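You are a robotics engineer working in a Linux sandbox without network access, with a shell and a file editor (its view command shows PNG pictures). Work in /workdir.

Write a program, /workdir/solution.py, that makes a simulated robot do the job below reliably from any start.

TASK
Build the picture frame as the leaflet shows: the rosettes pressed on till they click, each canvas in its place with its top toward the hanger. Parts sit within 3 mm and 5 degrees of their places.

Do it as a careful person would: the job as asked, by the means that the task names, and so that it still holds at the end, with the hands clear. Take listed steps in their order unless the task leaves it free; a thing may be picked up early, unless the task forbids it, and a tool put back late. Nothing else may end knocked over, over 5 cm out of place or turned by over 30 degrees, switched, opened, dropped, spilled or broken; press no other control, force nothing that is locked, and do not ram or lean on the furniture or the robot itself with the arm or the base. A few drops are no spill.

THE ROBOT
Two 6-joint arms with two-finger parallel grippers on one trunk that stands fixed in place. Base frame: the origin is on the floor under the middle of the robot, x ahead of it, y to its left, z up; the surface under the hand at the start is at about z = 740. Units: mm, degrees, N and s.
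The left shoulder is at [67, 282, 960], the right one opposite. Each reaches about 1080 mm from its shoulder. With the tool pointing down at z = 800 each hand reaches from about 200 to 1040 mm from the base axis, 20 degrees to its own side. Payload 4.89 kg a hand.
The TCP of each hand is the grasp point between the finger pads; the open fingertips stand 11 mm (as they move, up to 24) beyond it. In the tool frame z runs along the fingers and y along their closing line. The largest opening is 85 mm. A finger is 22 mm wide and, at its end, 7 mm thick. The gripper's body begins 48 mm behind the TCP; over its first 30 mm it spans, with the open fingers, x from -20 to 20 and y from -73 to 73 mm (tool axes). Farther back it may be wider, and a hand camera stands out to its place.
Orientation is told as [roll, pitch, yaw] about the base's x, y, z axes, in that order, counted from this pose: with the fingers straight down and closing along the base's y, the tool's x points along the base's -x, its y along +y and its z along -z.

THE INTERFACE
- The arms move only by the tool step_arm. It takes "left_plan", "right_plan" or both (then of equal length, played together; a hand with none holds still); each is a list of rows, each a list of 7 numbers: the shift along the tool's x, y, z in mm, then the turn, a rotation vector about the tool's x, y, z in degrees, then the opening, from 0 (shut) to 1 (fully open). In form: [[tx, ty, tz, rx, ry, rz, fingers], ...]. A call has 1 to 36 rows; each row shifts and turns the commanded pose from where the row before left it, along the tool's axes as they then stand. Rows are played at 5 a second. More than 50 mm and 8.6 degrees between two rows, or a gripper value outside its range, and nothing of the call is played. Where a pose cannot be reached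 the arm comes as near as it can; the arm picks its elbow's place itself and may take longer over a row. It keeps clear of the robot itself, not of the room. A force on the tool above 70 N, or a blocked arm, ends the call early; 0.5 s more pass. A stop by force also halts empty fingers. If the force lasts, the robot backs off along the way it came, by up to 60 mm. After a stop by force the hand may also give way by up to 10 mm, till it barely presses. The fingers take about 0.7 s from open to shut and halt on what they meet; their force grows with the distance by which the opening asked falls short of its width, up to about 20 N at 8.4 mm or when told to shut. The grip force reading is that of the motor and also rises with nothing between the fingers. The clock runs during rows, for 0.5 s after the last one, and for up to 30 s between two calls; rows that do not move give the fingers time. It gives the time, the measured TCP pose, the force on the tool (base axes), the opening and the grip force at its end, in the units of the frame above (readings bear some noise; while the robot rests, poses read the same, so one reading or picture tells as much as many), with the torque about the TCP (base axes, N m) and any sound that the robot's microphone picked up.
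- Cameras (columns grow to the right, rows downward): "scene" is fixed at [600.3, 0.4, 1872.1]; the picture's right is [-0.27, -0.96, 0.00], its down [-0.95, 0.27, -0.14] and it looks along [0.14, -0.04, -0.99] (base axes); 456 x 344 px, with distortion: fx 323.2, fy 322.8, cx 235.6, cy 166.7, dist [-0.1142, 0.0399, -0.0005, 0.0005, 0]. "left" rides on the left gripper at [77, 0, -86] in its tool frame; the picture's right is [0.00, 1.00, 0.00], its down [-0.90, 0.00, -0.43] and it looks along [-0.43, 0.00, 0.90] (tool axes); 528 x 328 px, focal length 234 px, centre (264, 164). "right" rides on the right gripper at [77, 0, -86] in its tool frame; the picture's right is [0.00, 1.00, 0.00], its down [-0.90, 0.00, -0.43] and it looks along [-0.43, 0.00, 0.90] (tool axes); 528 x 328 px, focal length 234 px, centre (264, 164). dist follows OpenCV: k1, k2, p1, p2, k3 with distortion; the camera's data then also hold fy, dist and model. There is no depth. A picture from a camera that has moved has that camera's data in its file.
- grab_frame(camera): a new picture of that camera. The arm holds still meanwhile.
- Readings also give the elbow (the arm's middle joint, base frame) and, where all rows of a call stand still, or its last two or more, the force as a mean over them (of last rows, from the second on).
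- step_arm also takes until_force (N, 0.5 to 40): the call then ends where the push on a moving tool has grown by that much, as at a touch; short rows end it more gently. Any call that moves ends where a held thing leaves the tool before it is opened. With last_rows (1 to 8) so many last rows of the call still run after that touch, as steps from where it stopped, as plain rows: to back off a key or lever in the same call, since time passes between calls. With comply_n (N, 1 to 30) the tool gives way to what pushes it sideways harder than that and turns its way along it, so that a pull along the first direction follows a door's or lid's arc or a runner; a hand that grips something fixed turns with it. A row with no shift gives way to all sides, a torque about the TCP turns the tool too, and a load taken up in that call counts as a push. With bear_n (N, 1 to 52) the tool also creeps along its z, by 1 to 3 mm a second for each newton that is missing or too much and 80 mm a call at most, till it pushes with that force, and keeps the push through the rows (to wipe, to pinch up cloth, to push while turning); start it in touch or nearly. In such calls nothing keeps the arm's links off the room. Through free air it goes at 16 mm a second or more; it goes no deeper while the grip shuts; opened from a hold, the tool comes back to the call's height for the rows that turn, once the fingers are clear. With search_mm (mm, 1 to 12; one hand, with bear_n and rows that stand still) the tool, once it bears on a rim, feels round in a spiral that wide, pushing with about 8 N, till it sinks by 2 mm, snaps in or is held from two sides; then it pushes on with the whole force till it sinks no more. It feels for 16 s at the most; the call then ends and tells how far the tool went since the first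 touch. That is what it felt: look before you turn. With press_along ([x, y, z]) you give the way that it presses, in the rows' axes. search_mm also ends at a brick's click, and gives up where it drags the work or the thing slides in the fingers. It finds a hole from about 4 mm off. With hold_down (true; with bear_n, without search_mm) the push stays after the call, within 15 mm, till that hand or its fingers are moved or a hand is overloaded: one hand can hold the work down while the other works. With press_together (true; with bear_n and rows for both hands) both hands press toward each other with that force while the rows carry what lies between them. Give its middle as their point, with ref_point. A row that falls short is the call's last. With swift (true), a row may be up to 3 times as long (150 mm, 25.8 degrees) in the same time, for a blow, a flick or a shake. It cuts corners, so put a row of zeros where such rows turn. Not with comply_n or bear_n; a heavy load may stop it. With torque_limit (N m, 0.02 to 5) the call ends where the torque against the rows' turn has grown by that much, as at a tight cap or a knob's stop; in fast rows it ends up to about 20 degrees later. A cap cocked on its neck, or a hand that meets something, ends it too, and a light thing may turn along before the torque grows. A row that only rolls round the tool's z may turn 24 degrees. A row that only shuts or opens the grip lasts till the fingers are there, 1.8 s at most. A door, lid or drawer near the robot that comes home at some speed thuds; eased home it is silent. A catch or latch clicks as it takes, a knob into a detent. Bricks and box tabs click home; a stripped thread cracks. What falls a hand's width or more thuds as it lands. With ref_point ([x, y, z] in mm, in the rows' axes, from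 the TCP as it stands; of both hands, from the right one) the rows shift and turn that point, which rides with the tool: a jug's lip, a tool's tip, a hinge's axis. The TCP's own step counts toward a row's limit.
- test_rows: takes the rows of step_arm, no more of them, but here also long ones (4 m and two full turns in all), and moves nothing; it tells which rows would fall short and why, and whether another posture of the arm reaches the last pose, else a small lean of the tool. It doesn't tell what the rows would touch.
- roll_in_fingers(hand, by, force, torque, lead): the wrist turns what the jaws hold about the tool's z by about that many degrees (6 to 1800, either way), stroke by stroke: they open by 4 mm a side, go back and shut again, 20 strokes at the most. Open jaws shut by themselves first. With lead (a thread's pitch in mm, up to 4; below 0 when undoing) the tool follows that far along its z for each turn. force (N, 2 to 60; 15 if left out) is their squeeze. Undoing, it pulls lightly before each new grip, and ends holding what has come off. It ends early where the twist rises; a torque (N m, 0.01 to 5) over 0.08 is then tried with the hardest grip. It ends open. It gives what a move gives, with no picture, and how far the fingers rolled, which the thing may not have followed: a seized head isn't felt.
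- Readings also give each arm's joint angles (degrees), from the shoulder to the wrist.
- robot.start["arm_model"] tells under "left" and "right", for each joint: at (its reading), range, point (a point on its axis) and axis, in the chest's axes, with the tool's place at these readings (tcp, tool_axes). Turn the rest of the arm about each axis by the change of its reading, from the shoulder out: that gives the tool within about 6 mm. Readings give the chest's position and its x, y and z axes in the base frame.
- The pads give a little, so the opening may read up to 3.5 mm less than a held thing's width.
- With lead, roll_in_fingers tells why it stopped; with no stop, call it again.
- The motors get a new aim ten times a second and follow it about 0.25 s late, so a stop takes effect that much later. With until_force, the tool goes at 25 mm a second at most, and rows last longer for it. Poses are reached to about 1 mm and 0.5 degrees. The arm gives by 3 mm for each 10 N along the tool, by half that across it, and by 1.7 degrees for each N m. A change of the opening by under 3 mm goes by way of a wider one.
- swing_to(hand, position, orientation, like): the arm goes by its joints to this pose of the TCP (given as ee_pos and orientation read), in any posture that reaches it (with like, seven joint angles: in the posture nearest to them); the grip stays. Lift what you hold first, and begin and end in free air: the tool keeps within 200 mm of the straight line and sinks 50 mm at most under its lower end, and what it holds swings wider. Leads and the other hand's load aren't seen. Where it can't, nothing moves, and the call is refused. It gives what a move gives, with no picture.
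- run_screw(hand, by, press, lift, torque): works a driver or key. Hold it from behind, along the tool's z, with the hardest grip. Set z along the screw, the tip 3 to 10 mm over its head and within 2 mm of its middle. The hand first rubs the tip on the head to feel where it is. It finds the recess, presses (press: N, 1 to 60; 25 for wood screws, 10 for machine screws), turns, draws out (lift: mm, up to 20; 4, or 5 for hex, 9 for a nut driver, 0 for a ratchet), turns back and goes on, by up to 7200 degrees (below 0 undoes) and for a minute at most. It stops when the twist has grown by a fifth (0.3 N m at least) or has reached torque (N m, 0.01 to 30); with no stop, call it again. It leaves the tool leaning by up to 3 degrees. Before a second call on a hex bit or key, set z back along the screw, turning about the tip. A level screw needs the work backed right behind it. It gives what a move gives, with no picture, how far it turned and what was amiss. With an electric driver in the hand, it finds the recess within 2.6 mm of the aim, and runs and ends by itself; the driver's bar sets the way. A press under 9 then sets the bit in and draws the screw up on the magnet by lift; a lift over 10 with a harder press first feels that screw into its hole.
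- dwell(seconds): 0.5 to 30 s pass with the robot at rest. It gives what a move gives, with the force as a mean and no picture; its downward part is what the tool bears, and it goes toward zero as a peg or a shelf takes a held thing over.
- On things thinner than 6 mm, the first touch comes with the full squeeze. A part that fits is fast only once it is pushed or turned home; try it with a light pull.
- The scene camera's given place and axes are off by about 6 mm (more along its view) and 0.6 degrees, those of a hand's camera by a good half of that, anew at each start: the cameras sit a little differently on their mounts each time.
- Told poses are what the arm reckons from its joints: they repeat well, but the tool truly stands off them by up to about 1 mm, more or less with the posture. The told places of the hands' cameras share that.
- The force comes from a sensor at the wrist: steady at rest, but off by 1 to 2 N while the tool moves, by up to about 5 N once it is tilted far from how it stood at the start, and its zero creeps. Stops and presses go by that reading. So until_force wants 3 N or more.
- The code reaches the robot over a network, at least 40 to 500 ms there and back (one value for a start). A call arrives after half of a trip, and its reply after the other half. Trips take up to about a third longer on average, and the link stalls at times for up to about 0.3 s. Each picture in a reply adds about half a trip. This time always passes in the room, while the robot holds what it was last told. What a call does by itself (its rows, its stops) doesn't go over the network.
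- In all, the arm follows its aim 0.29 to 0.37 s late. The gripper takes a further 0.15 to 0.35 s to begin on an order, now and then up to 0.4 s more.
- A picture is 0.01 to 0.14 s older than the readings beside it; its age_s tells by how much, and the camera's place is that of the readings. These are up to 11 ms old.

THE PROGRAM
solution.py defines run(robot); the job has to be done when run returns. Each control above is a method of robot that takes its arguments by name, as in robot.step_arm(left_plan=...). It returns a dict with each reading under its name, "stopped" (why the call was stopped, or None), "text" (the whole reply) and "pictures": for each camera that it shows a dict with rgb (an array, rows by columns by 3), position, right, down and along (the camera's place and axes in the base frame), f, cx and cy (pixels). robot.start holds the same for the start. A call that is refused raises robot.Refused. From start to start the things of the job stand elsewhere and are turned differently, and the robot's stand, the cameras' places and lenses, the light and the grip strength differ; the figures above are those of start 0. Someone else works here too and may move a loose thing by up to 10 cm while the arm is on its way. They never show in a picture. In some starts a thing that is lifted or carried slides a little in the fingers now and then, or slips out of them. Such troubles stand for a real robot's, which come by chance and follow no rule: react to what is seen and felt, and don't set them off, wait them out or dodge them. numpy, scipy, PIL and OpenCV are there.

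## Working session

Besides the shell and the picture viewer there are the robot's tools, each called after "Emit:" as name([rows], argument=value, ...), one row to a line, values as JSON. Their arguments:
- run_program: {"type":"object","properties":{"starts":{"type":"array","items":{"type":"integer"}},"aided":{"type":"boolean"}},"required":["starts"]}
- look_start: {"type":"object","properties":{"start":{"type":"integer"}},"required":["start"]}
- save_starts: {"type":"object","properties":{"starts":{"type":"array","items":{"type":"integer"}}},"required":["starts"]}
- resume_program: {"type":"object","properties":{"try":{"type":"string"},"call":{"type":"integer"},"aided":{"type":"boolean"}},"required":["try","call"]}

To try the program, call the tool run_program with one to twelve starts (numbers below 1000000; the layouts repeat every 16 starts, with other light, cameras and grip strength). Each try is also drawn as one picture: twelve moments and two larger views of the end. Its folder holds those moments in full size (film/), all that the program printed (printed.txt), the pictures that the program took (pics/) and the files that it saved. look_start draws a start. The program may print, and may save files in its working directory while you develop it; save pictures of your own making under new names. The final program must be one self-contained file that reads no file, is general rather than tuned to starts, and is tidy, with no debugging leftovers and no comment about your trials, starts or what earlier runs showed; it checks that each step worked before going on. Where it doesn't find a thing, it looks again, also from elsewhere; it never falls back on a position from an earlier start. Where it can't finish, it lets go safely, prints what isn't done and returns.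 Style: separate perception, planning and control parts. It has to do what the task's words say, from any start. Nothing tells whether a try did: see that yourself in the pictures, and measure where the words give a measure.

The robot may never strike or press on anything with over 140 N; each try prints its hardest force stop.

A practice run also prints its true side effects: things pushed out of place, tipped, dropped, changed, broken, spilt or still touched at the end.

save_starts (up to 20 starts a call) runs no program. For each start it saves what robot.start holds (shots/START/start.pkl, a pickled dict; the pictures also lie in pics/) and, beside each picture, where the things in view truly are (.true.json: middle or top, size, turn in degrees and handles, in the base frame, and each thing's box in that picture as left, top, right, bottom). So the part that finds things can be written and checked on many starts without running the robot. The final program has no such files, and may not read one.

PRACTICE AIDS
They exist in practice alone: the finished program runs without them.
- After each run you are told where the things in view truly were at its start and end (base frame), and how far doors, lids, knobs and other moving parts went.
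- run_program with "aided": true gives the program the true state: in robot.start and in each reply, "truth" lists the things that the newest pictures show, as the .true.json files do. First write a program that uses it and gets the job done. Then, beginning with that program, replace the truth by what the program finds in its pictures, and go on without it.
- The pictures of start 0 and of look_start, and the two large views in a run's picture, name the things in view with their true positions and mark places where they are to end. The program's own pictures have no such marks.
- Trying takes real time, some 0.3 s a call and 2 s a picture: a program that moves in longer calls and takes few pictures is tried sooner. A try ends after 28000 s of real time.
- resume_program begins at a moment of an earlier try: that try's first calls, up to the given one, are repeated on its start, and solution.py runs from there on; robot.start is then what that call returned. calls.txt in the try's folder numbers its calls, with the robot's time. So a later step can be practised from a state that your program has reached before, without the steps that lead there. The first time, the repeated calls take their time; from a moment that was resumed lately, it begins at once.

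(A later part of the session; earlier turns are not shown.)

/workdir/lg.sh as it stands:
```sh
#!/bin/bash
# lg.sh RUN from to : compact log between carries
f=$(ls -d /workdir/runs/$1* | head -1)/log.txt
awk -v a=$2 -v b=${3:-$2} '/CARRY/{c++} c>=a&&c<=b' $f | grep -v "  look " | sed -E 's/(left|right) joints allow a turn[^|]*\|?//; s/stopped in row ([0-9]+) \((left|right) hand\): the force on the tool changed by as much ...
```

Emit:
run_program(starts=[16,18,19,23,24,31])

```text
start 16: the program ran to its end; ended at 1125 s after 550 calls; force stops 0; side effects: none; picture: runs/013_start16/film.png
truly, at the start (base frame, mm): backing board middle [906.0, -50.0, 754.0], turned -90.0 degrees; long frame rail middle [715.0, -81.0, 747.0], turned -85.0 degrees; short frame rail middle [936.0, -232.0, 747.0], turned 2.0 degrees; long frame rail middle [782.0, -15.0, 747.0], turned -89.0 degrees; short frame rail middle [917.0, -326.0, 747.0], turned -41.0 degrees; long divider middle [1041.0, 38.0, 746.0], turned -86.0 degrees; short divider middle [751.0, -367.0, 746.0], turned -122.0 degrees; short divider middle [716.0, -512.0, 746.0], turned 74.0 degrees; small hill canvas middle [751.0, 299.0, 749.0], turned -105.0 degrees; small palm canvas middle [982.0, 162.0, 749.0], turned 88.0 degrees; small sunflower canvas middle [1008.0, 365.0, 749.0], turned -40.0 degrees; small harbour canvas middle [726.0, 188.0, 749.0], turned 136.0 degrees; small cat canvas middle [867.0, 262.0, 749.0], turned 4.0 degrees; small poppy canvas middle [891.0, 165.0, 749.0], turned 132.0 degrees; corner rosette middle [787.0, -267.0, 747.0], turned -52.0 degrees; corner rosette middle [975.0, -495.0, 747.0], turned 52.0 degrees
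truly, at the end (base frame, mm): backing board middle [906.0, -50.0, 754.0], turned -90.0 degrees; long frame rail middle [826.0, -51.0, 755.0], turned 90.0 degrees; short frame rail middle [894.0, 78.0, 755.0], turned 0.0 degrees; long frame rail middle [963.0, -49.0, 755.0], turned -90.0 degrees; short frame rail middle [895.0, -178.0, 755.0], turned -180.0 degrees; long divider middle [894.0, -49.0, 754.0], turned 90.0 degrees; short divider middle [894.0, -9.0, 754.0], turned -180.0 degrees; short divider middle [895.0, -89.0, 754.0], turned 0.0 degrees; small hill canvas middle [924.0, 30.0, 760.0], turned -90.0 degrees; small palm canvas middle [924.0, -50.0, 760.0], turned -90.0 degrees; small sunflower canvas middle [926.0, -129.0, 760.0], turned -90.0 degrees; small harbour canvas middle [863.0, 30.0, 760.0], turned -90.0 degrees; small cat canvas middle [863.0, -49.0, 760.0], turned -90.0 degrees; small poppy canvas middle [864.0, -131.0, 760.0], turned -90.0 degrees; corner rosette middle [826.0, 77.0, 769.0], turned -135.0 degrees; corner rosette middle [963.0, -177.0, 769.0], turned 134.0 degrees
the long divider is not where it was
the poppy canvas does not go in
the frame is built
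calls 550 views 139 real 1852s (steps 1601 pics 168 cpu 65 mem 323)

start 18: the program ran to its end; ended at 5002 s after 2448 calls; force stops 0; side effects: none; picture: runs/013_start18/film.png
truly, at the start (base frame, mm): backing board middle [852.0, 106.0, 754.0], turned -90.0 degrees; long frame rail middle [665.0, 85.0, 747.0], turned -93.0 degrees; short frame rail middle [881.0, -140.0, 747.0], turned 6.0 degrees; long frame rail middle [727.0, 122.0, 747.0], turned -93.0 degrees; short frame rail middle [727.0, -410.0, 747.0], turned 74.0 degrees; long divider middle [989.0, 73.0, 746.0], turned 84.0 degrees; short divider middle [891.0, -336.0, 746.0], turned -83.0 degrees; short divider middle [735.0, -131.0, 746.0], turned -46.0 degrees; small hill canvas middle [811.0, 348.0, 749.0], turned 177.0 degrees; small palm canvas middle [665.0, 379.0, 749.0], turned 138.0 degrees; small sunflower canvas middle [930.0, 570.0, 749.0], turned -14.0 degrees; small harbour canvas middle [1057.0, 356.0, 749.0], turned 168.0 degrees; small cat canvas middle [950.0, 424.0, 749.0], turned -115.0 degrees; small poppy canvas middle [738.0, 563.0, 749.0], turned 119.0 degrees; corner rosette middle [740.0, -234.0, 747.0], turned -95.0 degrees; corner rosette middle [762.0, -290.0, 747.0], turned 101.0 degrees
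truly, at the end (base frame, mm): backing board middle [858.0, 106.0, 754.0], turned -90.0 degrees; long frame rail middle [779.0, 106.0, 755.0], turned 90.0 degrees; short frame rail middle [847.0, 234.0, 755.0], turned 0.0 degrees; long frame rail middle [915.0, 107.0, 755.0], turned 90.0 degrees; short frame rail middle [847.0, -21.0, 755.0], turned 0.0 degrees; long divider middle [850.0, 107.0, 755.0], turned 94.0 degrees; short divider middle [848.0, 67.0, 759.0], turned -177.0 degrees; short divider middle [846.0, 146.0, 759.0], turned -178.0 degrees; small hill canvas middle [879.0, 187.0, 760.0], turned -90.0 degrees; small palm canvas middle [702.0, 21.0, 749.0], turned -90.0 degrees; small sunflower canvas middle [801.0, -119.0, 749.0], turned -90.0 degrees; small harbour canvas middle [699.0, 220.0, 749.0], turned -90.0 degrees; small cat canvas middle [816.0, 106.0, 760.0], turned -90.0 degrees; small poppy canvas middle [816.0, 25.0, 760.0], turned -90.0 degrees; corner rosette middle [780.0, 234.0, 769.0], turned -149.0 degrees; corner rosette middle [779.0, -21.0, 769.0], turned 26.0 degrees
the left short divider does not go in
the right arm was stopped: stopped in row 10 (right hand): the held thing left the tool; the commanded pose is now the measured one
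the hill canvas does not go in
the hill canvas does not go in
the hill canvas does not go in
the hill canvas does not go in
the palm canvas does not go in
the palm canvas does not go in
the palm canvas does not go in
the palm canvas has left the fingers
the palm canvas does not go in
the left arm was stopped: stopped in row 8 (left hand): the held thing left the tool; the commanded pose is now the measured one
the palm canvas does not go in
the cat canvas is not where it was
the palm canvas does not go in
the palm canvas does not go in
the sunflower canvas does not go in
the sunflower canvas does not go in
the palm canvas does not go in
the palm canvas does not go in
the board is not where it was
the sunflower canvas does not go in
the left arm was stopped: stopped in row 7 (left hand): the held thing left the tool; the commanded pose is now the measured one
the board is not where it was
the board is not where it was
the palm canvas does not go in
the sunflower canvas sits badly in the fingers
the palm canvas does not go in
the left arm was stopped: stopped in row 17 (left hand): the held thing left the tool; the commanded pose is now the measured one
the harbour canvas does not go in
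the harbour canvas does not go in
not done: palm canvas, sunflower canvas, harbour canvas
calls 2448 views 403 real 10244s (steps 9572 pics 474 cpu 190 mem 651)

start 19: the program ran to its end; ended at 761 s after 388 calls; force stops 0; side effects: none; picture: runs/013_start19/film.png
truly, at the start (base frame, mm): backing board middle [856.0, 0.0, 754.0], turned -90.0 degrees; long frame rail middle [663.0, -31.0, 747.0], turned -89.0 degrees; short frame rail middle [963.0, -204.0, 747.0], turned 1.0 degrees; long frame rail middle [728.0, -1.0, 747.0], turned -93.0 degrees; short frame rail middle [917.0, -283.0, 747.0], turned -18.0 degrees; long divider middle [1003.0, 22.0, 746.0], turned 89.0 degrees; short divider middle [1027.0, -372.0, 746.0], turned -180.0 degrees; short divider middle [702.0, -369.0, 746.0], turned 158.0 degrees; small hill canvas middle [940.0, 283.0, 749.0], turned 121.0 degrees; small palm canvas middle [713.0, 198.0, 749.0], turned 105.0 degrees; small sunflower canvas middle [706.0, 359.0, 749.0], turned -96.0 degrees; small harbour canvas middle [906.0, 191.0, 749.0], turned -16.0 degrees; small cat canvas middle [802.0, 422.0, 749.0], turned 26.0 degrees; small poppy canvas middle [815.0, 215.0, 749.0], turned 88.0 degrees; corner rosette middle [674.0, -459.0, 747.0], turned -123.0 degrees; corner rosette middle [809.0, -229.0, 747.0], turned -160.0 degrees
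truly, at the end (base frame, mm): backing board middle [854.0, 1.0, 754.0], turned -90.0 degrees; long frame rail middle [911.0, 1.0, 755.0], turned 90.0 degrees; short frame rail middle [843.0, 128.0, 755.0], turned 0.0 degrees; long frame rail middle [775.0, 1.0, 755.0], turned 90.0 degrees; short frame rail middle [844.0, -127.0, 755.0], turned -180.0 degrees; long divider middle [843.0, 0.0, 754.0], turned 90.0 degrees; short divider middle [843.0, 40.0, 754.0], turned -180.0 degrees; short divider middle [843.0, -39.0, 754.0], turned 0.0 degrees; small hill canvas middle [873.0, 80.0, 760.0], turned -90.0 degrees; small palm canvas middle [874.0, 0.0, 760.0], turned -90.0 degrees; small sunflower canvas middle [874.0, -78.0, 760.0], turned -90.0 degrees; small harbour canvas middle [812.0, 80.0, 760.0], turned -90.0 degrees; small cat canvas middle [813.0, 1.0, 760.0], turned -90.0 degrees; small poppy canvas middle [812.0, -80.0, 760.0], turned -90.0 degrees; corner rosette middle [775.0, 128.0, 769.0], turned 135.0 degrees; corner rosette middle [776.0, -127.0, 769.0], turned 90.0 degrees
the left arm was stopped: stopped in row 10 (left hand): the held thing left the tool; the commanded pose is now the measured one
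the frame is built
calls 388 views 115 real 1418s (steps 1210 pics 142 cpu 59 mem 291)

start 23: the program ran to its end; ended at 856 s after 437 calls; force stops 0; side effects: none; picture: runs/013_start23/film.png
truly, at the start (base frame, mm): backing board middle [872.0, -45.0, 754.0], turned -89.0 degrees; long frame rail middle [649.0, -69.0, 747.0], turned -93.0 degrees; short frame rail middle [1044.0, -230.0, 747.0], turned 94.0 degrees; long frame rail middle [734.0, -76.0, 747.0], turned -87.0 degrees; short frame rail middle [708.0, -497.0, 747.0], turned 130.0 degrees; long divider middle [1012.0, -16.0, 746.0], turned -93.0 degrees; short divider middle [1015.0, -404.0, 746.0], turned -152.0 degrees; short divider middle [888.0, -473.0, 746.0], turned 0.0 degrees; small hill canvas middle [852.0, 420.0, 749.0], turned -51.0 degrees; small palm canvas middle [678.0, 151.0, 749.0], turned -142.0 degrees; small sunflower canvas middle [1010.0, 364.0, 749.0], turned -61.0 degrees; small harbour canvas middle [904.0, 197.0, 749.0], turned -93.0 degrees; small cat canvas middle [788.0, 318.0, 749.0], turned -120.0 degrees; small poppy canvas middle [800.0, 179.0, 749.0], turned 42.0 degrees; corner rosette middle [909.0, -293.0, 747.0], turned 9.0 degrees; corner rosette middle [710.0, -381.0, 747.0], turned -136.0 degrees
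truly, at the end (base frame, mm): backing board middle [874.0, -46.0, 754.0], turned -88.0 degrees; long frame rail middle [794.0, -49.0, 755.0], turned 92.0 degrees; short frame rail middle [858.0, 81.0, 755.0], turned -179.0 degrees; long frame rail middle [930.0, -45.0, 755.0], turned 92.0 degrees; short frame rail middle [867.0, -175.0, 755.0], turned 2.0 degrees; long divider middle [862.0, -46.0, 754.0], turned 92.0 degrees; short divider middle [860.0, -7.0, 754.0], turned -178.0 degrees; short divider middle [863.0, -87.0, 754.0], turned 2.0 degrees; small hill canvas middle [891.0, 34.0, 760.0], turned -88.0 degrees; small palm canvas middle [891.0, -46.0, 760.0], turned -89.0 degrees; small sunflower canvas middle [896.0, -127.0, 760.0], turned -89.0 degrees; small harbour canvas middle [829.0, 33.0, 760.0], turned -88.0 degrees; small cat canvas middle [832.0, -48.0, 760.0], turned -89.0 degrees; small poppy canvas middle [834.0, -126.0, 760.0], turned -89.0 degrees; corner rosette middle [934.0, -172.0, 769.0], turned -43.0 degrees; corner rosette middle [798.0, -176.0, 769.0], turned 136.0 degrees
the long divider sits badly in the fingers
the hill canvas does not show in its place
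the palm canvas sits badly in the fingers
the frame is built
calls 437 views 130 real 1330s (steps 1083 pics 159 cpu 66 mem 310)

start 24: the program ran to its end; ended at 763 s after 407 calls; force stops 0; side effects: none; picture: runs/013_start24/film.png
truly, at the start (base frame, mm): backing board middle [855.0, -73.0, 754.0], turned -93.0 degrees; long frame rail middle [662.0, -138.0, 747.0], turned -85.0 degrees; short frame rail middle [891.0, -305.0, 747.0], turned 5.0 degrees; long frame rail middle [726.0, -94.0, 747.0], turned -91.0 degrees; short frame rail middle [882.0, -365.0, 747.0], turned -3.0 degrees; long divider middle [1031.0, -68.0, 746.0], turned 93.0 degrees; short divider middle [807.0, -452.0, 746.0], turned -176.0 degrees; short divider middle [717.0, -527.0, 746.0], turned -121.0 degrees; small hill canvas middle [987.0, 152.0, 749.0], turned -76.0 degrees; small palm canvas middle [751.0, 130.0, 749.0], turned 124.0 degrees; small sunflower canvas middle [882.0, 149.0, 749.0], turned 49.0 degrees; small harbour canvas middle [978.0, 308.0, 749.0], turned -177.0 degrees; small cat canvas middle [758.0, 282.0, 749.0], turned 98.0 degrees; small poppy canvas middle [658.0, 267.0, 749.0], turned 167.0 degrees; corner rosette middle [798.0, -255.0, 747.0], turned 83.0 degrees; corner rosette middle [837.0, -566.0, 747.0], turned -170.0 degrees
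truly, at the end (base frame, mm): backing board middle [855.0, -75.0, 754.0], turned -93.0 degrees; long frame rail middle [912.0, -78.0, 755.0], turned 87.0 degrees; short frame rail middle [851.0, 54.0, 755.0], turned -3.0 degrees; long frame rail middle [776.0, -70.0, 755.0], turned 87.0 degrees; short frame rail middle [837.0, -202.0, 755.0], turned -3.0 degrees; long divider middle [845.0, -74.0, 754.0], turned -93.0 degrees; short divider middle [842.0, -113.0, 754.0], turned 177.0 degrees; short divider middle [846.0, -34.0, 754.0], turned 177.0 degrees; small hill canvas middle [878.0, 4.0, 760.0], turned -93.0 degrees; small palm canvas middle [874.0, -76.0, 760.0], turned -93.0 degrees; small sunflower canvas middle [870.0, -154.0, 760.0], turned -94.0 degrees; small harbour canvas middle [819.0, 6.0, 760.0], turned -93.0 degrees; small cat canvas middle [813.0, -72.0, 760.0], turned -93.0 degrees; small poppy canvas middle [809.0, -153.0, 760.0], turned -93.0 degrees; corner rosette middle [784.0, 57.0, 769.0], turned -5.0 degrees; corner rosette middle [904.0, -205.0, 769.0], turned 86.0 degrees
the cat canvas does not show in its place
the sunflower canvas sits badly in the fingers
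the frame is built
calls 407 views 122 real 1236s (steps 1012 pics 141 cpu 62 mem 299)

start 31: the program ran to its end; ended at 1483 s after 808 calls; force stops 0; side effects: none; picture: runs/013_start31/film.png
truly, at the start (base frame, mm): backing board middle [850.0, -48.0, 754.0], turned 87.0 degrees; long frame rail middle [667.0, -120.0, 747.0], turned -85.0 degrees; short frame rail middle [806.0, -243.0, 747.0], turned 4.0 degrees; long frame rail middle [721.0, -50.0, 747.0], turned -90.0 degrees; short frame rail middle [823.0, -302.0, 747.0], turned 169.0 degrees; long divider middle [1008.0, -27.0, 746.0], turned -108.0 degrees; short divider middle [886.0, -369.0, 746.0], turned -17.0 degrees; short divider middle [976.0, -278.0, 746.0], turned -51.0 degrees; small hill canvas middle [1047.0, 282.0, 749.0], turned -100.0 degrees; small palm canvas middle [821.0, 176.0, 749.0], turned 176.0 degrees; small sunflower canvas middle [864.0, 382.0, 749.0], turned -44.0 degrees; small harbour canvas middle [708.0, 353.0, 749.0], turned -110.0 degrees; small cat canvas middle [725.0, 182.0, 749.0], turned -155.0 degrees; small poppy canvas middle [925.0, 240.0, 749.0], turned 133.0 degrees; corner rosette middle [702.0, -299.0, 747.0], turned -136.0 degrees; corner rosette middle [764.0, -374.0, 747.0], turned 25.0 degrees
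truly, at the end (base frame, mm): backing board middle [850.0, -44.0, 754.0], turned 88.0 degrees; long frame rail middle [929.0, -46.0, 755.0], turned -92.0 degrees; short frame rail middle [865.0, 83.0, 755.0], turned 178.0 degrees; long frame rail middle [793.0, -43.0, 755.0], turned -92.0 degrees; short frame rail middle [858.0, -172.0, 755.0], turned 178.0 degrees; long divider middle [862.0, -45.0, 754.0], turned -92.0 degrees; short divider middle [861.0, -85.0, 754.0], turned 178.0 degrees; short divider middle [863.0, -5.0, 754.0], turned -2.0 degrees; small hill canvas middle [829.0, -124.0, 760.0], turned 89.0 degrees; small palm canvas middle [830.0, -44.0, 760.0], turned 88.0 degrees; small sunflower canvas middle [832.0, 37.0, 760.0], turned 88.0 degrees; small harbour canvas middle [890.0, -126.0, 760.0], turned 89.0 degrees; small cat canvas middle [892.0, -46.0, 760.0], turned 89.0 degrees; small poppy canvas middle [894.0, 33.0, 760.0], turned 88.0 degrees; corner rosette middle [797.0, 85.0, 769.0], turned -46.0 degrees; corner rosette middle [790.0, -170.0, 769.0], turned 133.0 degrees
the short rail is not where it was
the right arm was stopped: stopped in row 11 (right hand): the held thing left the tool; the commanded pose is now the measured one
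the rosette is not where it was
the rosette is not where it was
the rosette sits badly in the fingers
something is in the way of the rosette
something is in the way of the rosette
something is in the way of the rosette
something is in the way of the rosette
something is in the way of the rosette
something is in the way of the rosette
the rosette has left the fingers
the left short divider does not go in
the left arm was stopped: stopped in row 20 (left hand): the held thing left the tool; the commanded pose is now the measured one
the left arm was stopped: stopped in row 3 (left hand): the held thing left the tool; the commanded pose is now the measured one
the short divider sits badly in the fingers
the short divider sits badly in the fingers
the left short divider does not go in
the harbour canvas sits badly in the fingers
the frame is built
calls 808 views 189 real 2432s (steps 2137 pics 187 cpu 87 mem 380)
```

```bash
cd /workdir && python3 sm.py 013_start18 | head -24
```

```text
== 013_start18
 1 long rail     l x-41 y0 l7 w23 m5 sup 0.93/0.91/0.96 h0.2 h0.3 V0.96(0.4,-0.0,0.0,-0.1)
 2 long rail     l x-41 y0 l7 w23 m1 sup 0.95/0.93/0.93 h1.1 V0.99(-0.3,-0.0,-0.0,-0.0)
 3 short rail    r x0 y0 l0 w23 m2 sup 0.93/0.90/0.85 h6.5 S-0.6,0.4,-1.6 h-1.0 V0.81(-0.3,0.0,0.0,0.3)
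 4 short rail    l x-16 y0 l-22 w23 m1 sup 1.00/0.97/0.81 h6.5 S-0.1,-0.3,-1.7 h-0.8 V0.81(0.1,-0.1,0.0,-0.2)
 5 rosette       r x0 y0 l0 w22 m1 sup 0.46/0.63/0.80 snap h0.6 V0.54(0.0,-1.2,0.0,-0.9)
 6 rosette       r x0 y90 l-7 w22 m1 sup 0.76/0.72/0.85 snap h1.4 V0.92(-0.4,0.8,0.0,-1.4)
 7 rosette       l x1 y0 l-7 w22 m1 sup 0.90/0.77/0.87 snap h0.8 V0.77(0.4,-0.7,-0.0,-2.0)
 8 rosette       l x3 y0 l-15 w22 m1 sup 0.79/0.88/0.79 snap h0.8 V0.93(0.3,-0.1,0.0,-3.7)
 9 long divider  l x1 y-1 l-7 side16 w8 * m0 sup 0.89/0.95/0.00 
10 long divider  l x0 y0 l0 w8 m7 sup 0.93/0.93/0.91 h3.3 rub h0.2 h0.3 V0.98(0.1,-0.1,0.0,-0.0)
11 short divider l x-21 y0 l0 w8 m10 sup 0.96/0.93/0.70 h5.9 rub h5.3 rub h5.2 rub h5.3 rub h5.2 h5.3 h3.0 rub h3.1 rub h3.0 rub h3.1 rub h3.0 h10.8 rub h7.1 rub h5.0 rub h5.0 rub h5.0 h5.1 h10.9 rub h5.4 rub h5.3 rub h5.3 rub h5.2 h5.3 !left short divider does not go in!
12 short divider l x21 y0 l0 w8 m5 sup 1.00/0.93/0.55 h2.7 rub h2.7 rub h2.7 rub h2.7 rub h2.7 h2.4 rub h2.2 c2.4 V1.00(0.4,-0.3,0.0,-0.0)
13 short divider r x-21 y0 l0 w8 m0 sup 0.29/0.00/0.00 !right arm was stopped: stopped in ro!
14 short divider r x-21 y0 l0 w8 m3 sup 0.60/1.00/0.67 h10.3 rub h2.1 rub h2.1 c2.1 V1.00(0.9,-0.0,0.0,-0.0)
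15 hill canvas   l x0 y180 l0 w50 m6 sup 0.96/0.96/0.64 h4.7 rub h4.3 rub h4.1 rub h4.1 rub h4.4 h4.3 h3.6 rub h3.1 rub h3.0 rub h3.1 rub h3.1 h3.2 h3.7 rub h3.5 rub h3.5 rub h3.5 rub h3.5 h3.4 h3.9 rub h3.2 rub h3.2 rub h3.2 rub h3.2 h3.3 !hill canvas does not go in!
16 hill canvas   l x0 y0 l0 w50 m12 sup 0.96/0.88/0.81 h4.3 rub h4.1 rub h4.1 rub h3.9 rub h3.8 h3.7 h6.5 rub h3.9 rub h3.8 rub h3.7 rub h3.5 h4.0 rub h3.5 rub h3.6 rub h3.6 rub h3.7 h6.0 rub h3.5 rub h3.5 rub h3.4 rub h3.5 h3.6 !hill canvas does not go in!
17 hill canvas   l x2 y0 l-7 w50 m7 sup 0.95/0.99/0.79 h4.3 rub h4.1 rub h4.1 rub h4.1 rub h4.1 h3.9 h4.5 rub h4.2 rub h3.9 rub h3.8 rub h4.0 h3.9 h4.7 rub h3.6 rub h3.8 rub h3.7 rub h3.7 h3.6 h6.7 rub h3.9 rub h4.1 rub h4.1 rub h3.9 !hill canvas does not go in!
18 hill canvas   l x-2 y0 l7 w50 m13 sup 0.93/0.92/0.83 h4.3 rub h4.1 rub h4.1 rub h4.1 rub h4.0 h3.7 h4.4 rub h3.9 rub h4.1 rub h4.0 rub h3.9 h3.7 h8.2 rub h3.9 rub h3.8 rub h3.8 rub h3.8 h3.7 h4.0 rub h3.6 rub h3.5 rub h3.5 rub h3.5 !hill canvas does not go in!
19 hill canvas   l x-2 y180 l-7 w50 m1 sup 0.99/0.98/0.60 h7.3 rub h7.2 rub h7.3 rub h2.9 rub h2.3 c2.6 V0.53(-2.3,0.9,-0.0,-0.3)
20 palm canvas   l x0 y0 l0 w50 m7 sup 0.98/0.95/0.75 h4.5 rub h4.3 rub h4.2 rub h3.8 rub h3.8 h3.7 h3.5 rub h3.6 rub h3.6 rub h3.6 rub h3.6 h3.5 h3.6 rub h3.4 rub h3.4 rub h3.4 rub h3.4 h3.5 rub h3.5 rub h3.4 rub h3.4 rub h3.4 h3.5 !palm canvas does not go in!
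21 palm canvas   l x0 y180 l0 w50 m11 sup 0.99/0.98/0.60 h4.7 rub h4.2 rub h4.4 rub h4.5 rub h4.5 h4.3 h4.0 rub h4.0 rub h3.7 rub h3.7 rub h3.7 h4.2 rub h4.2 rub h4.2 rub h4.5 rub h4.4 h4.0 rub h4.4 rub h4.3 rub h4.3 rub h4.3 !palm canvas does not go in!
22 palm canvas   l x2 y0 l-7 w50 m14 sup 1.00/0.23/0.76 h4.6 rub h4.6 rub h4.3 rub h4.5 rub h4.5 h4.4 rub h4.4 rub h4.4 rub h4.4 rub h4.3 h9.8 rub h8.2 rub h8.2 rub h8.2 rub h8.2 h4.3 rub h3.8 rub h3.8 rub h3.8 rub h3.8 !palm canvas does not go in! !palm canvas has left the fingers!
23 palm canvas   l x-2 y0 l7 w50 m7 sup 0.94/0.69/0.69 h4.9 rub h4.5 rub h4.4 rub h4.4 rub h4.4 h6.7 rub h3.9 rub h3.6 rub h3.6 rub h3.5 h3.6 h7.2 rub h7.1 rub h6.9 rub h4.4 rub h4.1 h4.3 h4.4 rub h4.6 rub h4.5 rub h4.5 rub h4.5 h4.8 !palm canvas does not go in!
```

```bash
cd /workdir && for s in 16 19 23 24 31; do python3 sm.py 013_start$s x; done
```

```text
== 013_start16
10 long divider  r x-1 y0 l7 w8 m0 sup 0.00/0.00/0.00 !long divider is not where it was!
12 short divider r x-21 y0 l0 w8 m2 sup 0.90/1.00/0.83 h2.5 rub h-0.5 h-0.4 V1.00(0.0,0.0,0.0,-0.0)
18 poppy canvas  r x0 y0 l0 w50 m8 sup 0.95/0.85/0.76 h6.4 rub h5.5 rub h5.3 rub h5.2 rub h5.1 h4.9 h4.3 rub h4.4 rub h4.4 rub h3.8 rub h3.2 h3.0 h5.6 rub h5.3 rub h5.1 rub h5.2 rub h5.2 h5.4 h4.9 rub h4.5 rub h3.6 rub h4.0 rub h3.3 h3.8 !poppy canvas does not go in!
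21 sunflower can r x-2 y0 l7 w50 m5 sup 0.94/0.94/0.78 h5.6 rub h5.5 rub h5.3 rub h5.4 rub h5.6 h5.3 h5.2 rub h5.0 rub h4.5 rub h4.1 rub h4.2 h4.0 h-0.2 V0.76(-0.6,0.4,-0.0,-0.1)
23 palm canvas   r x-6 y0 l22 w50 m4 sup 1.00/0.96/0.68 h6.4 rub h6.2 rub h5.0 rub h4.4 rub h3.8 h3.5 h-0.5 h-0.7 V0.98(-0.4,-0.5,-0.0,-0.2) V0.75(-0.3,0.6,-0.0,0.1) V0.91(-0.0,0.1,-0.0,-0.1) V0.72(-0.1,1.8,-0.0,0.2) V0.59(-0.3,-1.0,0.0,-0.2) V0.87(-0.2,-1.1,-0.0,-0.2) V0.75(1.6,-1.6,-0.0,0.2)
== 013_start19
12 short divider r x-27 y0 l-7 w8 m4 sup 0.89/0.98/0.76 h12.0 rub h1.0 rub h-1.2 V1.00(0.2,0.0,0.0,-0.3)
17 cat canvas    l x0 y0 l0 w50 m0 sup 0.10/0.00/0.00 !left arm was stopped: stopped in row!
18 cat canvas    l x0 y0 l0 w50 m3 sup 0.84/0.75/0.72 h7.5 rub h6.4 rub h6.3 rub h6.3 rub h6.1 h6.2 h0.4 V0.91(-1.5,0.9,-0.0,-0.2)
19 sunflower can l x6 y0 l-22 w50 m1 sup 0.95/0.91/0.73 h6.3 rub h-0.4 h-0.5 V0.82(-1.0,0.2,-0.0,-0.3) V0.57(-0.8,-0.0,-0.0,-0.2) V0.94(0.2,0.4,-0.0,-0.3) V0.84(-0.8,0.6,-0.0,-0.3) V0.68(-1.0,-1.1,-0.0,-0.2) V0.85(-1.1,-0.4,-0.0,0.0) V0.82(0.2,-2.0,-0.0,-0.1)
== 013_start23
11 long divider  r x0 y0 l0 w8 m0 sup 0.92/0.83/0.95 !long divider sits badly in the finge!
17 hill canvas   l x2 y0 l-7 w50 m2 sup 0.18/0.93/0.86 h-0.0 h0.0 V0.71(2.8,0.4,-0.0,0.2) !hill canvas does not show in its pla! V0.84(-0.7,0.1,-0.0,0.1)
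18 poppy canvas  l x3 y0 l-15 w50 m1 sup 0.79/0.73/0.86 h5.4 rub h3.8 rub h2.0 c2.3 V0.60(-1.9,0.4,0.0,-1.1)
19 palm canvas   r x0 y90 l-7 w70 m3 sup 0.80/0.73/0.60 h5.9 rub h2.0 h3.2 h5.7 rub h2.2 h2.3 !palm canvas sits badly in the finger!
21 sunflower can l x0 y90 l-30 w70 m2 sup 0.90/0.99/0.58 h9.8 rub h0.8 h0.9 V0.61(1.6,1.9,-0.0,-0.2) V0.58(-1.0,1.5,0.0,-0.1) V0.92(-0.0,-0.7,-0.0,-0.4) V0.74(1.7,0.9,0.0,-0.8) V0.54(-1.0,-0.8,-0.0,0.3) V0.77(-0.5,0.1,-0.0,-0.2) V0.84(-1.1,-0.4,-0.0,-0.3)
== 013_start24
 4 short rail    r x1 y0 l-7 w23 m4 sup 0.99/0.91/0.82 h12.0 S0.1,-0.4,-2.3 h-2.4 V0.88(-0.5,-0.0,-0.0,-0.2)
11 short divider r x-21 y0 l0 w8 m2 sup 1.00/1.00/0.81 h3.4 rub h0.3 V0.98(-0.4,0.5,0.0,-0.1)
12 short divider r x-21 y0 l0 w8 m4 sup 0.80/1.00/0.80 h3.1 rub h0.1 V0.97(0.1,0.3,0.0,0.1)
14 cat canvas    l x0 y0 l0 w50 m2 sup 0.04/0.95/0.71 h0.5 h0.3 V0.54(-0.4,-2.9,-0.0,0.0) !cat canvas does not show in its plac! V0.70(0.2,-1.0,-0.0,0.1)
18 sunflower can r x6 y0 l-22 w50 m4 sup 0.95/0.88/0.78 h5.8 rub h1.6 h1.1 c5.0 h5.2 rub h0.3 h1.8 c5.3 !sunflower canvas sits badly in the f!
== 013_start31
 3 short rail    r x0 y180 l0 w23 m2 sup 0.97/0.89/0.84 h6.9 S-0.8,0.2,-6.8 h-0.1 V0.74(-0.4,-0.1,0.0,0.1)
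 4 short rail    r x19 y0 l7 w23 m0 sup 0.05/0.00/0.00 !short rail is not where it was!
 5 short rail    r x19 y0 l7 w23 m1 sup 0.98/0.95/0.85 h12.1 S-0.4,0.7,-1.2 h-0.2 V0.97(0.5,-0.1,0.0,-0.2)
 7 rosette       r x0 y0 l0 w22 m0 sup 0.72/0.00/0.00 !right arm was stopped: stopped in ro!
10 rosette       r x7 y23 l-45 w22 * m0 sup 0.33/0.00/0.00 !rosette is not where it was!
12 rosette       l x-2 y-135 l-15 w22 m0 sup 0.41/0.00/0.00 !rosette is not where it was!
13 rosette       l x-2 y45 l15 w22 m5 sup 0.60/0.25/0.91 h8.0 S4.7,6.3,-8.2 h-0.2 !rosette sits badly in the fingers! !thing is in the way of the rosette! !thing is in the way of the rosette! !thing is in the way of the rosette! !thing is in the way of the rosette! !thing is in the way of the rosette! !thing is in the way of the
15 long divider  r x-59 y0 l-30 w8 m3 sup 0.66/0.76/0.80 h4.0 rub h0.9 h1.0 V1.00(1.6,-0.1,0.0,0.0)
16 short divider r x-21 y0 l0 w8 m12 sup 1.00/0.84/0.81 h14.4 rub h7.0 rub h7.1 rub h7.0 rub h6.9 h17.0 rub h17.0 rub h16.8 rub h16.6 rub h16.5 h16.8 rub h16.5 rub h16.5 rub h11.4 rub h10.6 h16.2 rub h15.7 rub h16.1 rub h15.9 rub h15.9 h15.8 !left short divider does not go in!
17 short divider l x21 y0 l0 w8 m0 sup 0.68/0.00/0.00 !left arm was stopped: stopped in row!
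18 short divider l x21 y0 l0 w8 m0 sup 0.57/0.00/0.00 !left arm was stopped: stopped in row!
19 short divider l x21 y0 l0 w8 m4 sup 1.00/0.94/0.77 h11.2 rub h7.4 rub h6.9 rub h6.6 rub h6.6 h6.7 h12.7 rub h7.2 rub h6.7 rub h6.9 rub h6.8 h7.0 !short divider sits badly in the fing!
20 short divider l x21 y180 l0 w8 m7 sup 1.00/0.78/0.79 h12.5 rub h7.1 rub h7.0 rub h6.8 rub h6.8 h13.3 rub h7.9 rub h7.4 rub h7.5 rub h7.2 !short divider sits badly in the fing!
21 short divider r x-21 y180 l0 w8 m9 sup 1.00/0.90/0.62 h12.7 rub h10.3 rub h10.0 rub h10.1 rub h10.0 h10.1 h13.0 rub h10.9 rub h10.7 rub h10.7 rub h10.8 h12.9 rub h10.2 rub h9.0 rub h6.8 rub h6.8 h6.9 h14.3 rub h14.3 rub h14.3 rub h7.5 rub h7.5 h7.6 !left short divider does not go in!
22 short divider r x21 y0 l0 w8 m6 sup 1.00/0.96/0.73 h2.4 rub h-0.8 h-0.7 V1.00(0.1,-0.6,-0.0,-0.0)
28 harbour canva l x-0 y90 l30 w70 m3 sup 0.98/0.72/0.90 h1.2 h4.8 !harbour canvas sits badly in the fin!
31 hill canvas   r x0 y0 l0 w50 m2 sup 0.77/0.97/0.72 h6.0 rub h6.1 rub h-0.8 h-0.9 V0.83(-0.8,-0.5,-0.0,0.2) V0.78(2.2,-0.3,0.0,0.2) V0.83(0.4,1.5,-0.0,-0.2) V0.85(1.1,1.7,-0.0,0.3) V0.55(-1.2,-1.3,-0.0,0.5) V0.77(0.2,0.1,0.0,0.4) V0.82(-0.7,-0.5,-0.0,-0.2)
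```

```bash
cd /workdir && W=200 ./lg.sh 013_start18 11 | head -120
```

```text
[216] CARRY short divider [ 733.67 -130.04] left x-21 yaw0 lean0 side0 w8 slack 14.0 -> left short divider cost 0.24 real 826s
[217] 33 t 496.8 [748.0,-145.7,812.4] [-0.3,0.0,133.6] F [-0.4,-0.1,-0.6] M [-0.01,-0.05,0.01] gap 22.0 
[218] lying short divider [68] sup 0.96 moved [-1.36 -0.01 0. 0. 0. -0.04] at [ 734.62 -131.02 740. ] 133.4
[219] 2 t 498.7 [749.1,-145.9,797.0] [0.2,0.1,133.5] F [-0.2,-0.3,-0.2] M [0.03,-0.03,0.01] gap 22.0 
[220] 6 {uf8} t 500.8 [749.5,-146.3,768.5] [0.2,0.1,133.5] F [-0.6,-0.7,-0.7] M [0.09,-0.06,0.0] gap 22.0 
[221] lying short divider [69] sup 1.00 moved [-0.33 -0.15 0. 0. 0. -0.01] at [ 734.96 -131.16 740. ] 133.4
[222] 1 t 503.0 [749.5,-146.2,768.6] [0.2,0.1,133.5] F [-0.5,-0.5,-0.4] M [0.07,-0.07,0.01] gap 7.9 
[223] 4 t 504.7 [749.1,-146.0,811.1] [0.2,0.1,133.5] F [-0.1,-1.0,-0.4] M [0.12,0.0,0.01] gap 7.9 
[224] 21 t 509.9 [820.2,145.6,811.9] [0.2,-0.2,-1.5] F [-0.3,-1.2,0.1] M [0.15,-0.04,0.01] gap 7.9 
[225] try 0 0.98 [ 0.12 -0.11 0.1 -0.03 -0.1 -0.06]
[225] try 1 0.98 [-0.1 -0.11 0.43 -0.03 -0.04 -0.07]
[225] held short divider [70] sup 0.98 moved [ 0.12 -0.11 0.1 -0.03 -0.1 -0.06] at [841.33 145.04 783.45] -1.6
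[225] board board [70] sup 0.80 moved [-0.2 -0.27 0.7 -0.02 -0.03 0.09] at [839.24 105.74 740.73] -91.3
[225] wall long divider [70] sup 0.98 moved [-0.06 -0.13 -0.01 0. 0. -0.11] at [839.04 105.73 748.28] -91.4
[226] 4 {uf8} t 512.2 [819.4,146.0,794.1] [0.2,-0.2,-1.4] F [-0.9,-1.0,-0.3] M [0.11,-0.1,0.01] gap 7.9 
[226] miss [ 0.54 -0.09 0.19] 0.18
[227] 3 t 513.8 [818.2,146.5,793.7] [0.2,-0.2,-1.4] F [0.4,-0.5,-0.3] M [0.04,0.07,0.02] gap 7.9 
[227] miss [-0.66 0.41 -0.21] 0.18
[228] 3 t 515.3 [819.6,145.8,794.0] [0.2,-0.2,-1.4] F [0.3,-1.2,-0.8] M [0.14,0.06,0.01] gap 7.9 
[228] miss [ 0.74 -0.29 0.09] 0.18
[229] 3 t 516.8 [818.4,146.2,794.0] [0.2,-0.2,-1.4] F [-0.5,-1.0,-0.8] M [0.13,-0.05,0.01] gap 7.9 
[229] miss [-0.46 0.11 0.09] 0.18
[230] 17 {uf4.0} t 520.2 [818.8,146.3,782.7] [0.2,-0.2,-1.4] F [-0.6,-0.3,1.2] M [0.14,-0.11,0.04] gap 7.9 TOUCH@13
[230] height 5.9
[231] 17 {'bear_n': 3.5} t 524.6 [819.0,145.7,781.9] [-0.1,-0.2,-1.5] F [0.7,-1.4,3.6] M [0.07,-0.2,0.0] gap 7.9 
[232] 1 t 526.0 [819.0,145.7,782.1] [0.1,0.2,-1.5] F [-0.8,-0.9,0.0] M [0.12,-0.1,0.01] gap 7.9 
[233] 7 {uf4.0} t 527.6 [819.1,145.6,782.1] [0.2,0.2,-1.4] F [-0.3,-0.8,0.3] M [0.09,-0.08,0.03] gap 7.9 TOUCH@4
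[233] height 5.3
[234] 17 {'bear_n': 3.5} t 531.9 [819.2,145.7,781.9] [0.1,-0.1,-1.5] F [0.5,-1.3,3.5] M [0.09,-0.2,0.01] gap 7.9 
[235] 1 t 533.0 [818.2,146.3,782.0] [0.1,-0.1,-1.5] F [-0.8,-1.4,0.7] M [0.17,-0.16,0.02] gap 7.9 
[236] 7 {uf4.0} t 534.6 [818.2,146.4,782.0] [0.1,-0.1,-1.5] F [-0.6,-0.8,0.9] M [0.09,-0.14,0.0] gap 7.9 TOUCH@4
[236] height 5.2
[237] 17 {'bear_n': 3.5} t 538.9 [819.5,146.0,782.0] [0.1,-0.4,-1.5] F [1.2,-1.3,2.5] M [0.08,-0.09,-0.01] gap 7.9 
[238] 1 t 540.0 [818.8,146.4,782.1] [0.4,0.0,-1.5] F [-0.4,-1.0,0.5] M [0.13,-0.13,0.0] gap 7.9 
[239] 7 {uf4.0} t 541.6 [818.9,146.4,782.1] [0.3,0.0,-1.5] F [-0.2,-1.0,0.9] M [0.12,-0.09,0.02] gap 7.9 TOUCH@4
[239] height 5.3
[240] 17 {'bear_n': 3.5} t 545.9 [818.8,145.6,781.7] [-0.1,-0.3,-1.4] F [-0.2,-0.8,3.1] M [-0.03,-0.2,-0.01] gap 7.9 
[241] 1 t 547.0 [817.9,145.9,782.0] [0.2,0.1,-1.4] F [-0.3,-0.9,0.3] M [0.08,-0.12,0.02] gap 7.9 
[242] 7 {uf4.0} t 548.4 [817.9,145.9,782.0] [0.2,0.1,-1.4] F [-0.1,-0.1,0.6] M [-0.01,-0.04,0.01] gap 7.9 TOUCH@4
[242] height 5.2
[243] try 0 1.00 [ 0.13 -0. 0.08 -0. -0.06 -0.04]
[243] held short divider [71] sup 1.00 moved [ 0.13 -0. 0.08 -0. -0.06 -0.04] at [839.03 145.32 753.53] -1.6
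[243] height 5.3
[244] 3 t 550.4 [818.4,146.1,810.1] [0.2,0.1,-1.4] F [-1.1,-0.9,-0.8] M [0.1,-0.14,0.0] gap 7.9 
[245] try 0 0.98 [-0.18 -0.03 0.04 -0.02 -0.04 -0.01]
[245] try 1 0.98 [-0.32 -0.03 0.26 -0.02 0.04 -0.01]
[245] held short divider [72] sup 0.98 moved [-0.18 -0.03 0.04 -0.02 -0.04 -0.01] at [839.35 145.51 781.67] -1.6
[245] board board [72] sup 0.71 moved [ 0.01 0.04 0.05 0.04 -0.05 0.15] at [839.27 105.73 740.78] -91.1
[245] wall long divider [72] sup 0.45 moved [-0. 1.59 0.01 -0. -0. -0.01] at [840.66 105.69 748.34] -91.3
[246] 4 {uf8} t 552.8 [819.1,145.6,794.3] [0.2,0.1,-0.9] F [-0.2,-0.1,-0.2] M [0.01,-0.02,-0.01] gap 7.9 
[246] miss [ 0.12 -0.33 0.39] 0.12
[247] 17 {uf4.0} t 556.6 [819.2,145.7,779.7] [0.2,0.1,-0.9] F [-0.8,-0.3,0.3] M [0.03,-0.12,0.0] gap 7.9 TOUCH@15
[247] height 3.0
[248] 17 {'bear_n': 3.5} t 560.9 [819.7,145.6,779.7] [-0.3,0.1,-1.0] F [-3.2,-1.4,4.0] M [0.05,-0.12,-0.02] gap 7.9 
[249] 1 t 562.0 [819.6,145.7,779.9] [-0.2,0.2,-0.9] F [-0.9,-0.7,0.4] M [0.09,-0.03,0.0] gap 7.9 
[250] 5 {uf4.0} t 563.5 [819.5,145.6,779.8] [-0.2,0.2,-0.9] F [-0.5,-0.5,0.4] M [0.06,-0.04,-0.01] gap 7.9 TOUCH@4
[250] height 3.1
[251] 17 {'bear_n': 3.5} t 567.8 [819.2,145.9,779.6] [-0.3,0.0,-0.9] F [0.9,-1.3,2.3] M [0.09,-0.08,-0.02] gap 7.9 
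[252] 1 t 568.9 [819.1,146.0,779.7] [-0.2,0.2,-0.9] F [0.0,-0.7,0.8] M [0.08,-0.03,-0.01] gap 7.9 
[253] 5 {uf4.0} t 570.4 [819.2,145.9,779.7] [-0.2,0.2,-0.9] F [-0.2,-1.1,0.8] M [0.13,-0.03,-0.01] gap 7.9 TOUCH@4
[253] height 3.0
[254] 17 {'bear_n': 3.5} t 574.7 [819.3,146.2,779.6] [-0.3,0.0,-0.9] F [0.1,-1.3,2.2] M [0.07,-0.18,-0.02] gap 7.9 
[255] 1 t 575.8 [818.9,146.3,779.8] [-0.2,0.2,-0.9] F [-0.5,-0.5,0.4] M [0.05,-0.08,0.0] gap 7.9 
[256] 5 {uf4.0} t 577.5 [819.0,146.2,779.8] [-0.2,0.2,-0.9] F [-0.6,-0.5,1.0] M [0.03,-0.09,-0.02] gap 7.9 TOUCH@5
[256] height 3.1
[257] 17 {'bear_n': 3.5} t 581.8 [818.7,146.1,779.6] [-0.2,0.1,-0.9] F [-0.9,-0.4,2.1] M [-0.01,-0.13,-0.01] gap 7.9 
[258] 1 t 582.9 [818.7,146.1,779.7] [-0.2,0.2,-0.9] F [-0.2,-0.3,0.1] M [0.02,-0.04,-0.01] gap 7.9 
[259] 5 {uf4.0} t 584.5 [818.7,146.1,779.7] [-0.2,0.2,-0.9] F [-0.3,-0.6,0.1] M [0.08,-0.01,-0.01] gap 7.9 TOUCH@4
[259] height 3.0
[260] try 0 1.00 [ 0.17 0.02 0.02 -0. 0.02 0.01]
[260] held short divider [73] sup 1.00 moved [ 0.17 0.02 0.02 -0. 0.02 0.01] at [839.79 145.5 751.26] -1.1
[260] height 3.0
[261] 3 t 586.4 [818.7,146.0,810.5] [-0.3,0.2,-0.9] F [-0.8,-0.9,-0.8] M [0.12,-0.09,-0.01] gap 7.9 
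[262] try 0 0.99 [-0.16 -0.02 0.07 0.01 -0.07 -0.02]
[262] try 1 0.99 [-0.29 -0.02 0.28 0.01 -0.05 -0.02]
[262] held short divider [74] sup 0.99 moved [-0.16 -0.02 0.07 0.01 -0.07 -0.02] at [839.62 145.39 782.13] -1.1
[262] board board [74] sup 0.71 moved [ 0.14 -0.23 0.23 -0.01 0.01 0.02] at [839.05 105.6 741.01] -91.1
[262] wall long divider [74] sup 0.48 moved [ 0.04 2.79 0.01 -0. -0. -0. ] at [841.63 105.48 748.58] -91.3
[263] 4 {uf8} t 588.9 [819.4,147.2,793.9] [0.2,0.0,-0.9] F [-0.2,-0.9,-0.7] M [0.11,-0.01,0.01] gap 7.9 
[263] miss [ 0.02 0.72 -0.13] 0.09
[264] 3 t 590.4 [820.1,146.4,793.5] [0.2,0.0,-0.9] F [-1.0,-0.8,-0.5] M [0.1,-0.14,0.0] gap 7.9 
[264] miss [ 0.72 -0.08 -0.53] 0.09
[265] 3 t 591.9 [819.2,146.6,794.1] [0.2,0.0,-0.9] F [-0.6,-0.7,-0.1] M [0.09,-0.07,0.02] gap 7.9 
[265] miss [-0.18 0.12 0.07] 0.09
[266] 17 {uf4.0} t 594.5 [820.3,147.0,787.7] [0.2,0.0,-0.9] F [-0.4,-0.3,0.4] M [0.03,-0.06,-0.01] gap 7.9 TOUCH@10
[266] height 10.8
[267] 17 {'bear_n': 3.5} t 598.8 [818.9,146.3,784.3] [0.1,-0.1,-1.0] F [-1.4,-1.3,3.1] M [0.02,-0.09,-0.02] gap 7.9 
[268] 1 t 600.0 [818.8,146.4,784.4] [0.2,0.0,-0.9] F [-0.9,0.3,-0.1] M [-0.02,-0.11,0.02] gap 7.9 
[269] 9 {uf4.0} t 601.6 [818.8,146.2,784.0] [0.2,0.0,-0.9] F [-0.6,-0.8,-0.2] M [0.1,-0.07,0.01] gap 7.9 TOUCH@4
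[269] height 7.1
[270] 17 {'bear_n': 3.5} t 605.9 [819.4,146.5,781.8] [0.1,-0.2,-0.9] F [0.5,-0.9,2.4] M [0.02,-0.1,-0.01] gap 7.9 
[271] 1 t 607.0 [819.3,146.6,781.9] [0.2,0.0,-0.9] F [-1.0,-1.1,0.4] M [0.14,-0.14,0.01] gap 7.9 
[272] 7 {uf4.0} t 608.5 [819.4,146.5,781.9] [0.2,-0.1,-0.9] F [-0.4,-0.8,0.7] M [0.09,-0.11,0.0] gap 7.9 TOUCH@4
[272] height 5.0
[273] 17 {'bear_n': 3.5} t 612.8 [819.9,146.1,781.7] [0.1,-0.4,-0.9] F [0.2,-1.4,2.9] M [0.06,-0.18,-0.02] gap 7.9 
[274] 1 t 613.9 [819.3,146.6,781.8] [0.4,-0.1,-0.9] F [0.0,-1.6,2.0] M [0.15,-0.2,-0.01] gap 7.9 
[275] 7 {uf4.0} t 615.4 [819.3,146.6,781.9] [0.4,0.0,-0.9] F [-0.5,-1.4,1.0] M [0.16,-0.12,0.0] gap 7.9 TOUCH@4
[275] height 5.0
[276] 17 {'bear_n': 3.5} t 619.7 [819.3,146.2,781.8] [0.3,-0.1,-1.0] F [0.8,-1.3,2.7] M [0.04,-0.09,-0.01] gap 7.9 
[277] 1 t 620.8 [819.2,146.3,782.0] [0.4,0.1,-0.9] F [-0.7,-0.7,0.4] M [0.08,-0.1,0.0] gap 7.9 
[278] 7 {uf4.0} t 622.3 [819.3,146.3,781.9] [0.4,0.0,-0.9] F [0.2,-1.1,0.0] M [0.13,-0.03,-0.02] gap 7.9 TOUCH@4
[278] height 5.0
[279] try 0 1.00 [ 0.1 0.01 0.1 -0.02 -0.07 0.02]
[279] held short divider [75] sup 1.00 moved [ 0.1 0.01 0.1 -0.02 -0.07 0.02] at [840.41 145.97 753.68] -1.1
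[279] height 5.1
[280] 3 t 624.2 [818.4,146.7,810.3] [0.4,0.1,-0.9] F [-0.6,-0.6,-0.5] M [0.05,-0.05,0.01] gap 7.9 
[281] try 0 0.97 [-0.12 -0.02 0.04 0.02 -0.03 -0.02]
[281] try 1 0.97 [-0.26 -0.02 0.26 0.02 0.05 -0.02]
[281] held short divider [76] sup 0.97 moved [-0.12 -0.02 0.04 0.02 -0.03 -0.02] at [839.37 146.36 782.11] -1.2
[281] board board [76] sup 0.70 moved [ 0.05 0.1 -0.24 -0. -0.01 -0.04] at [839.14 105.55 740.78] -91.2
[281] wall long divider [76] sup 0.47 moved [ 0.25 1.69 0.01 -0. -0. -0.03] at [840.63 105.25 748.34] -91.3
[282] 4 {uf8} t 626.6 [818.7,145.4,793.4] [-0.1,0.3,-0.9] F [-0.4,-0.2,-0.4] M [0.01,-0.06,0.01] gap 7.9 
[282] miss [ 0.44 0.18 -0.36] 0.14
[283] 3 t 628.1 [818.1,145.1,794.4] [-0.1,0.3,-0.9] F [-0.4,-1.5,-0.4] M [0.19,-0.04,0.0] gap 7.9 
[283] miss [-0.16 -0.12 0.64] 0.14
[284] 17 {uf4.0} t 630.8 [819.0,145.2,787.5] [-0.1,0.0,-0.9] F [-0.3,-0.2,0.1] M [0.02,-0.05,0.0] gap 7.9 TOUCH@9
[284] height 10.9
[285] 17 {'bear_n': 3.5} t 635.1 [819.0,144.7,781.9] [-0.5,0.1,-1.1] F [0.7,-1.0,3.7] M [0.04,-0.18,-0.03] gap 7.9 
[286] 1 t 636.2 [818.9,144.7,782.1] [-0.4,0.0,-1.1] F [-0.6,-0.5,0.6] M [0.07,-0.11,-0.01] gap 7.9 
[287] 7 {uf4.0} t 637.7 [818.5,144.9,782.0] [-0.3,0.1,-1.1] F [0.0,-0.8,0.5] M [0.08,-0.06,0.0] gap 7.9 TOUCH@4
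```

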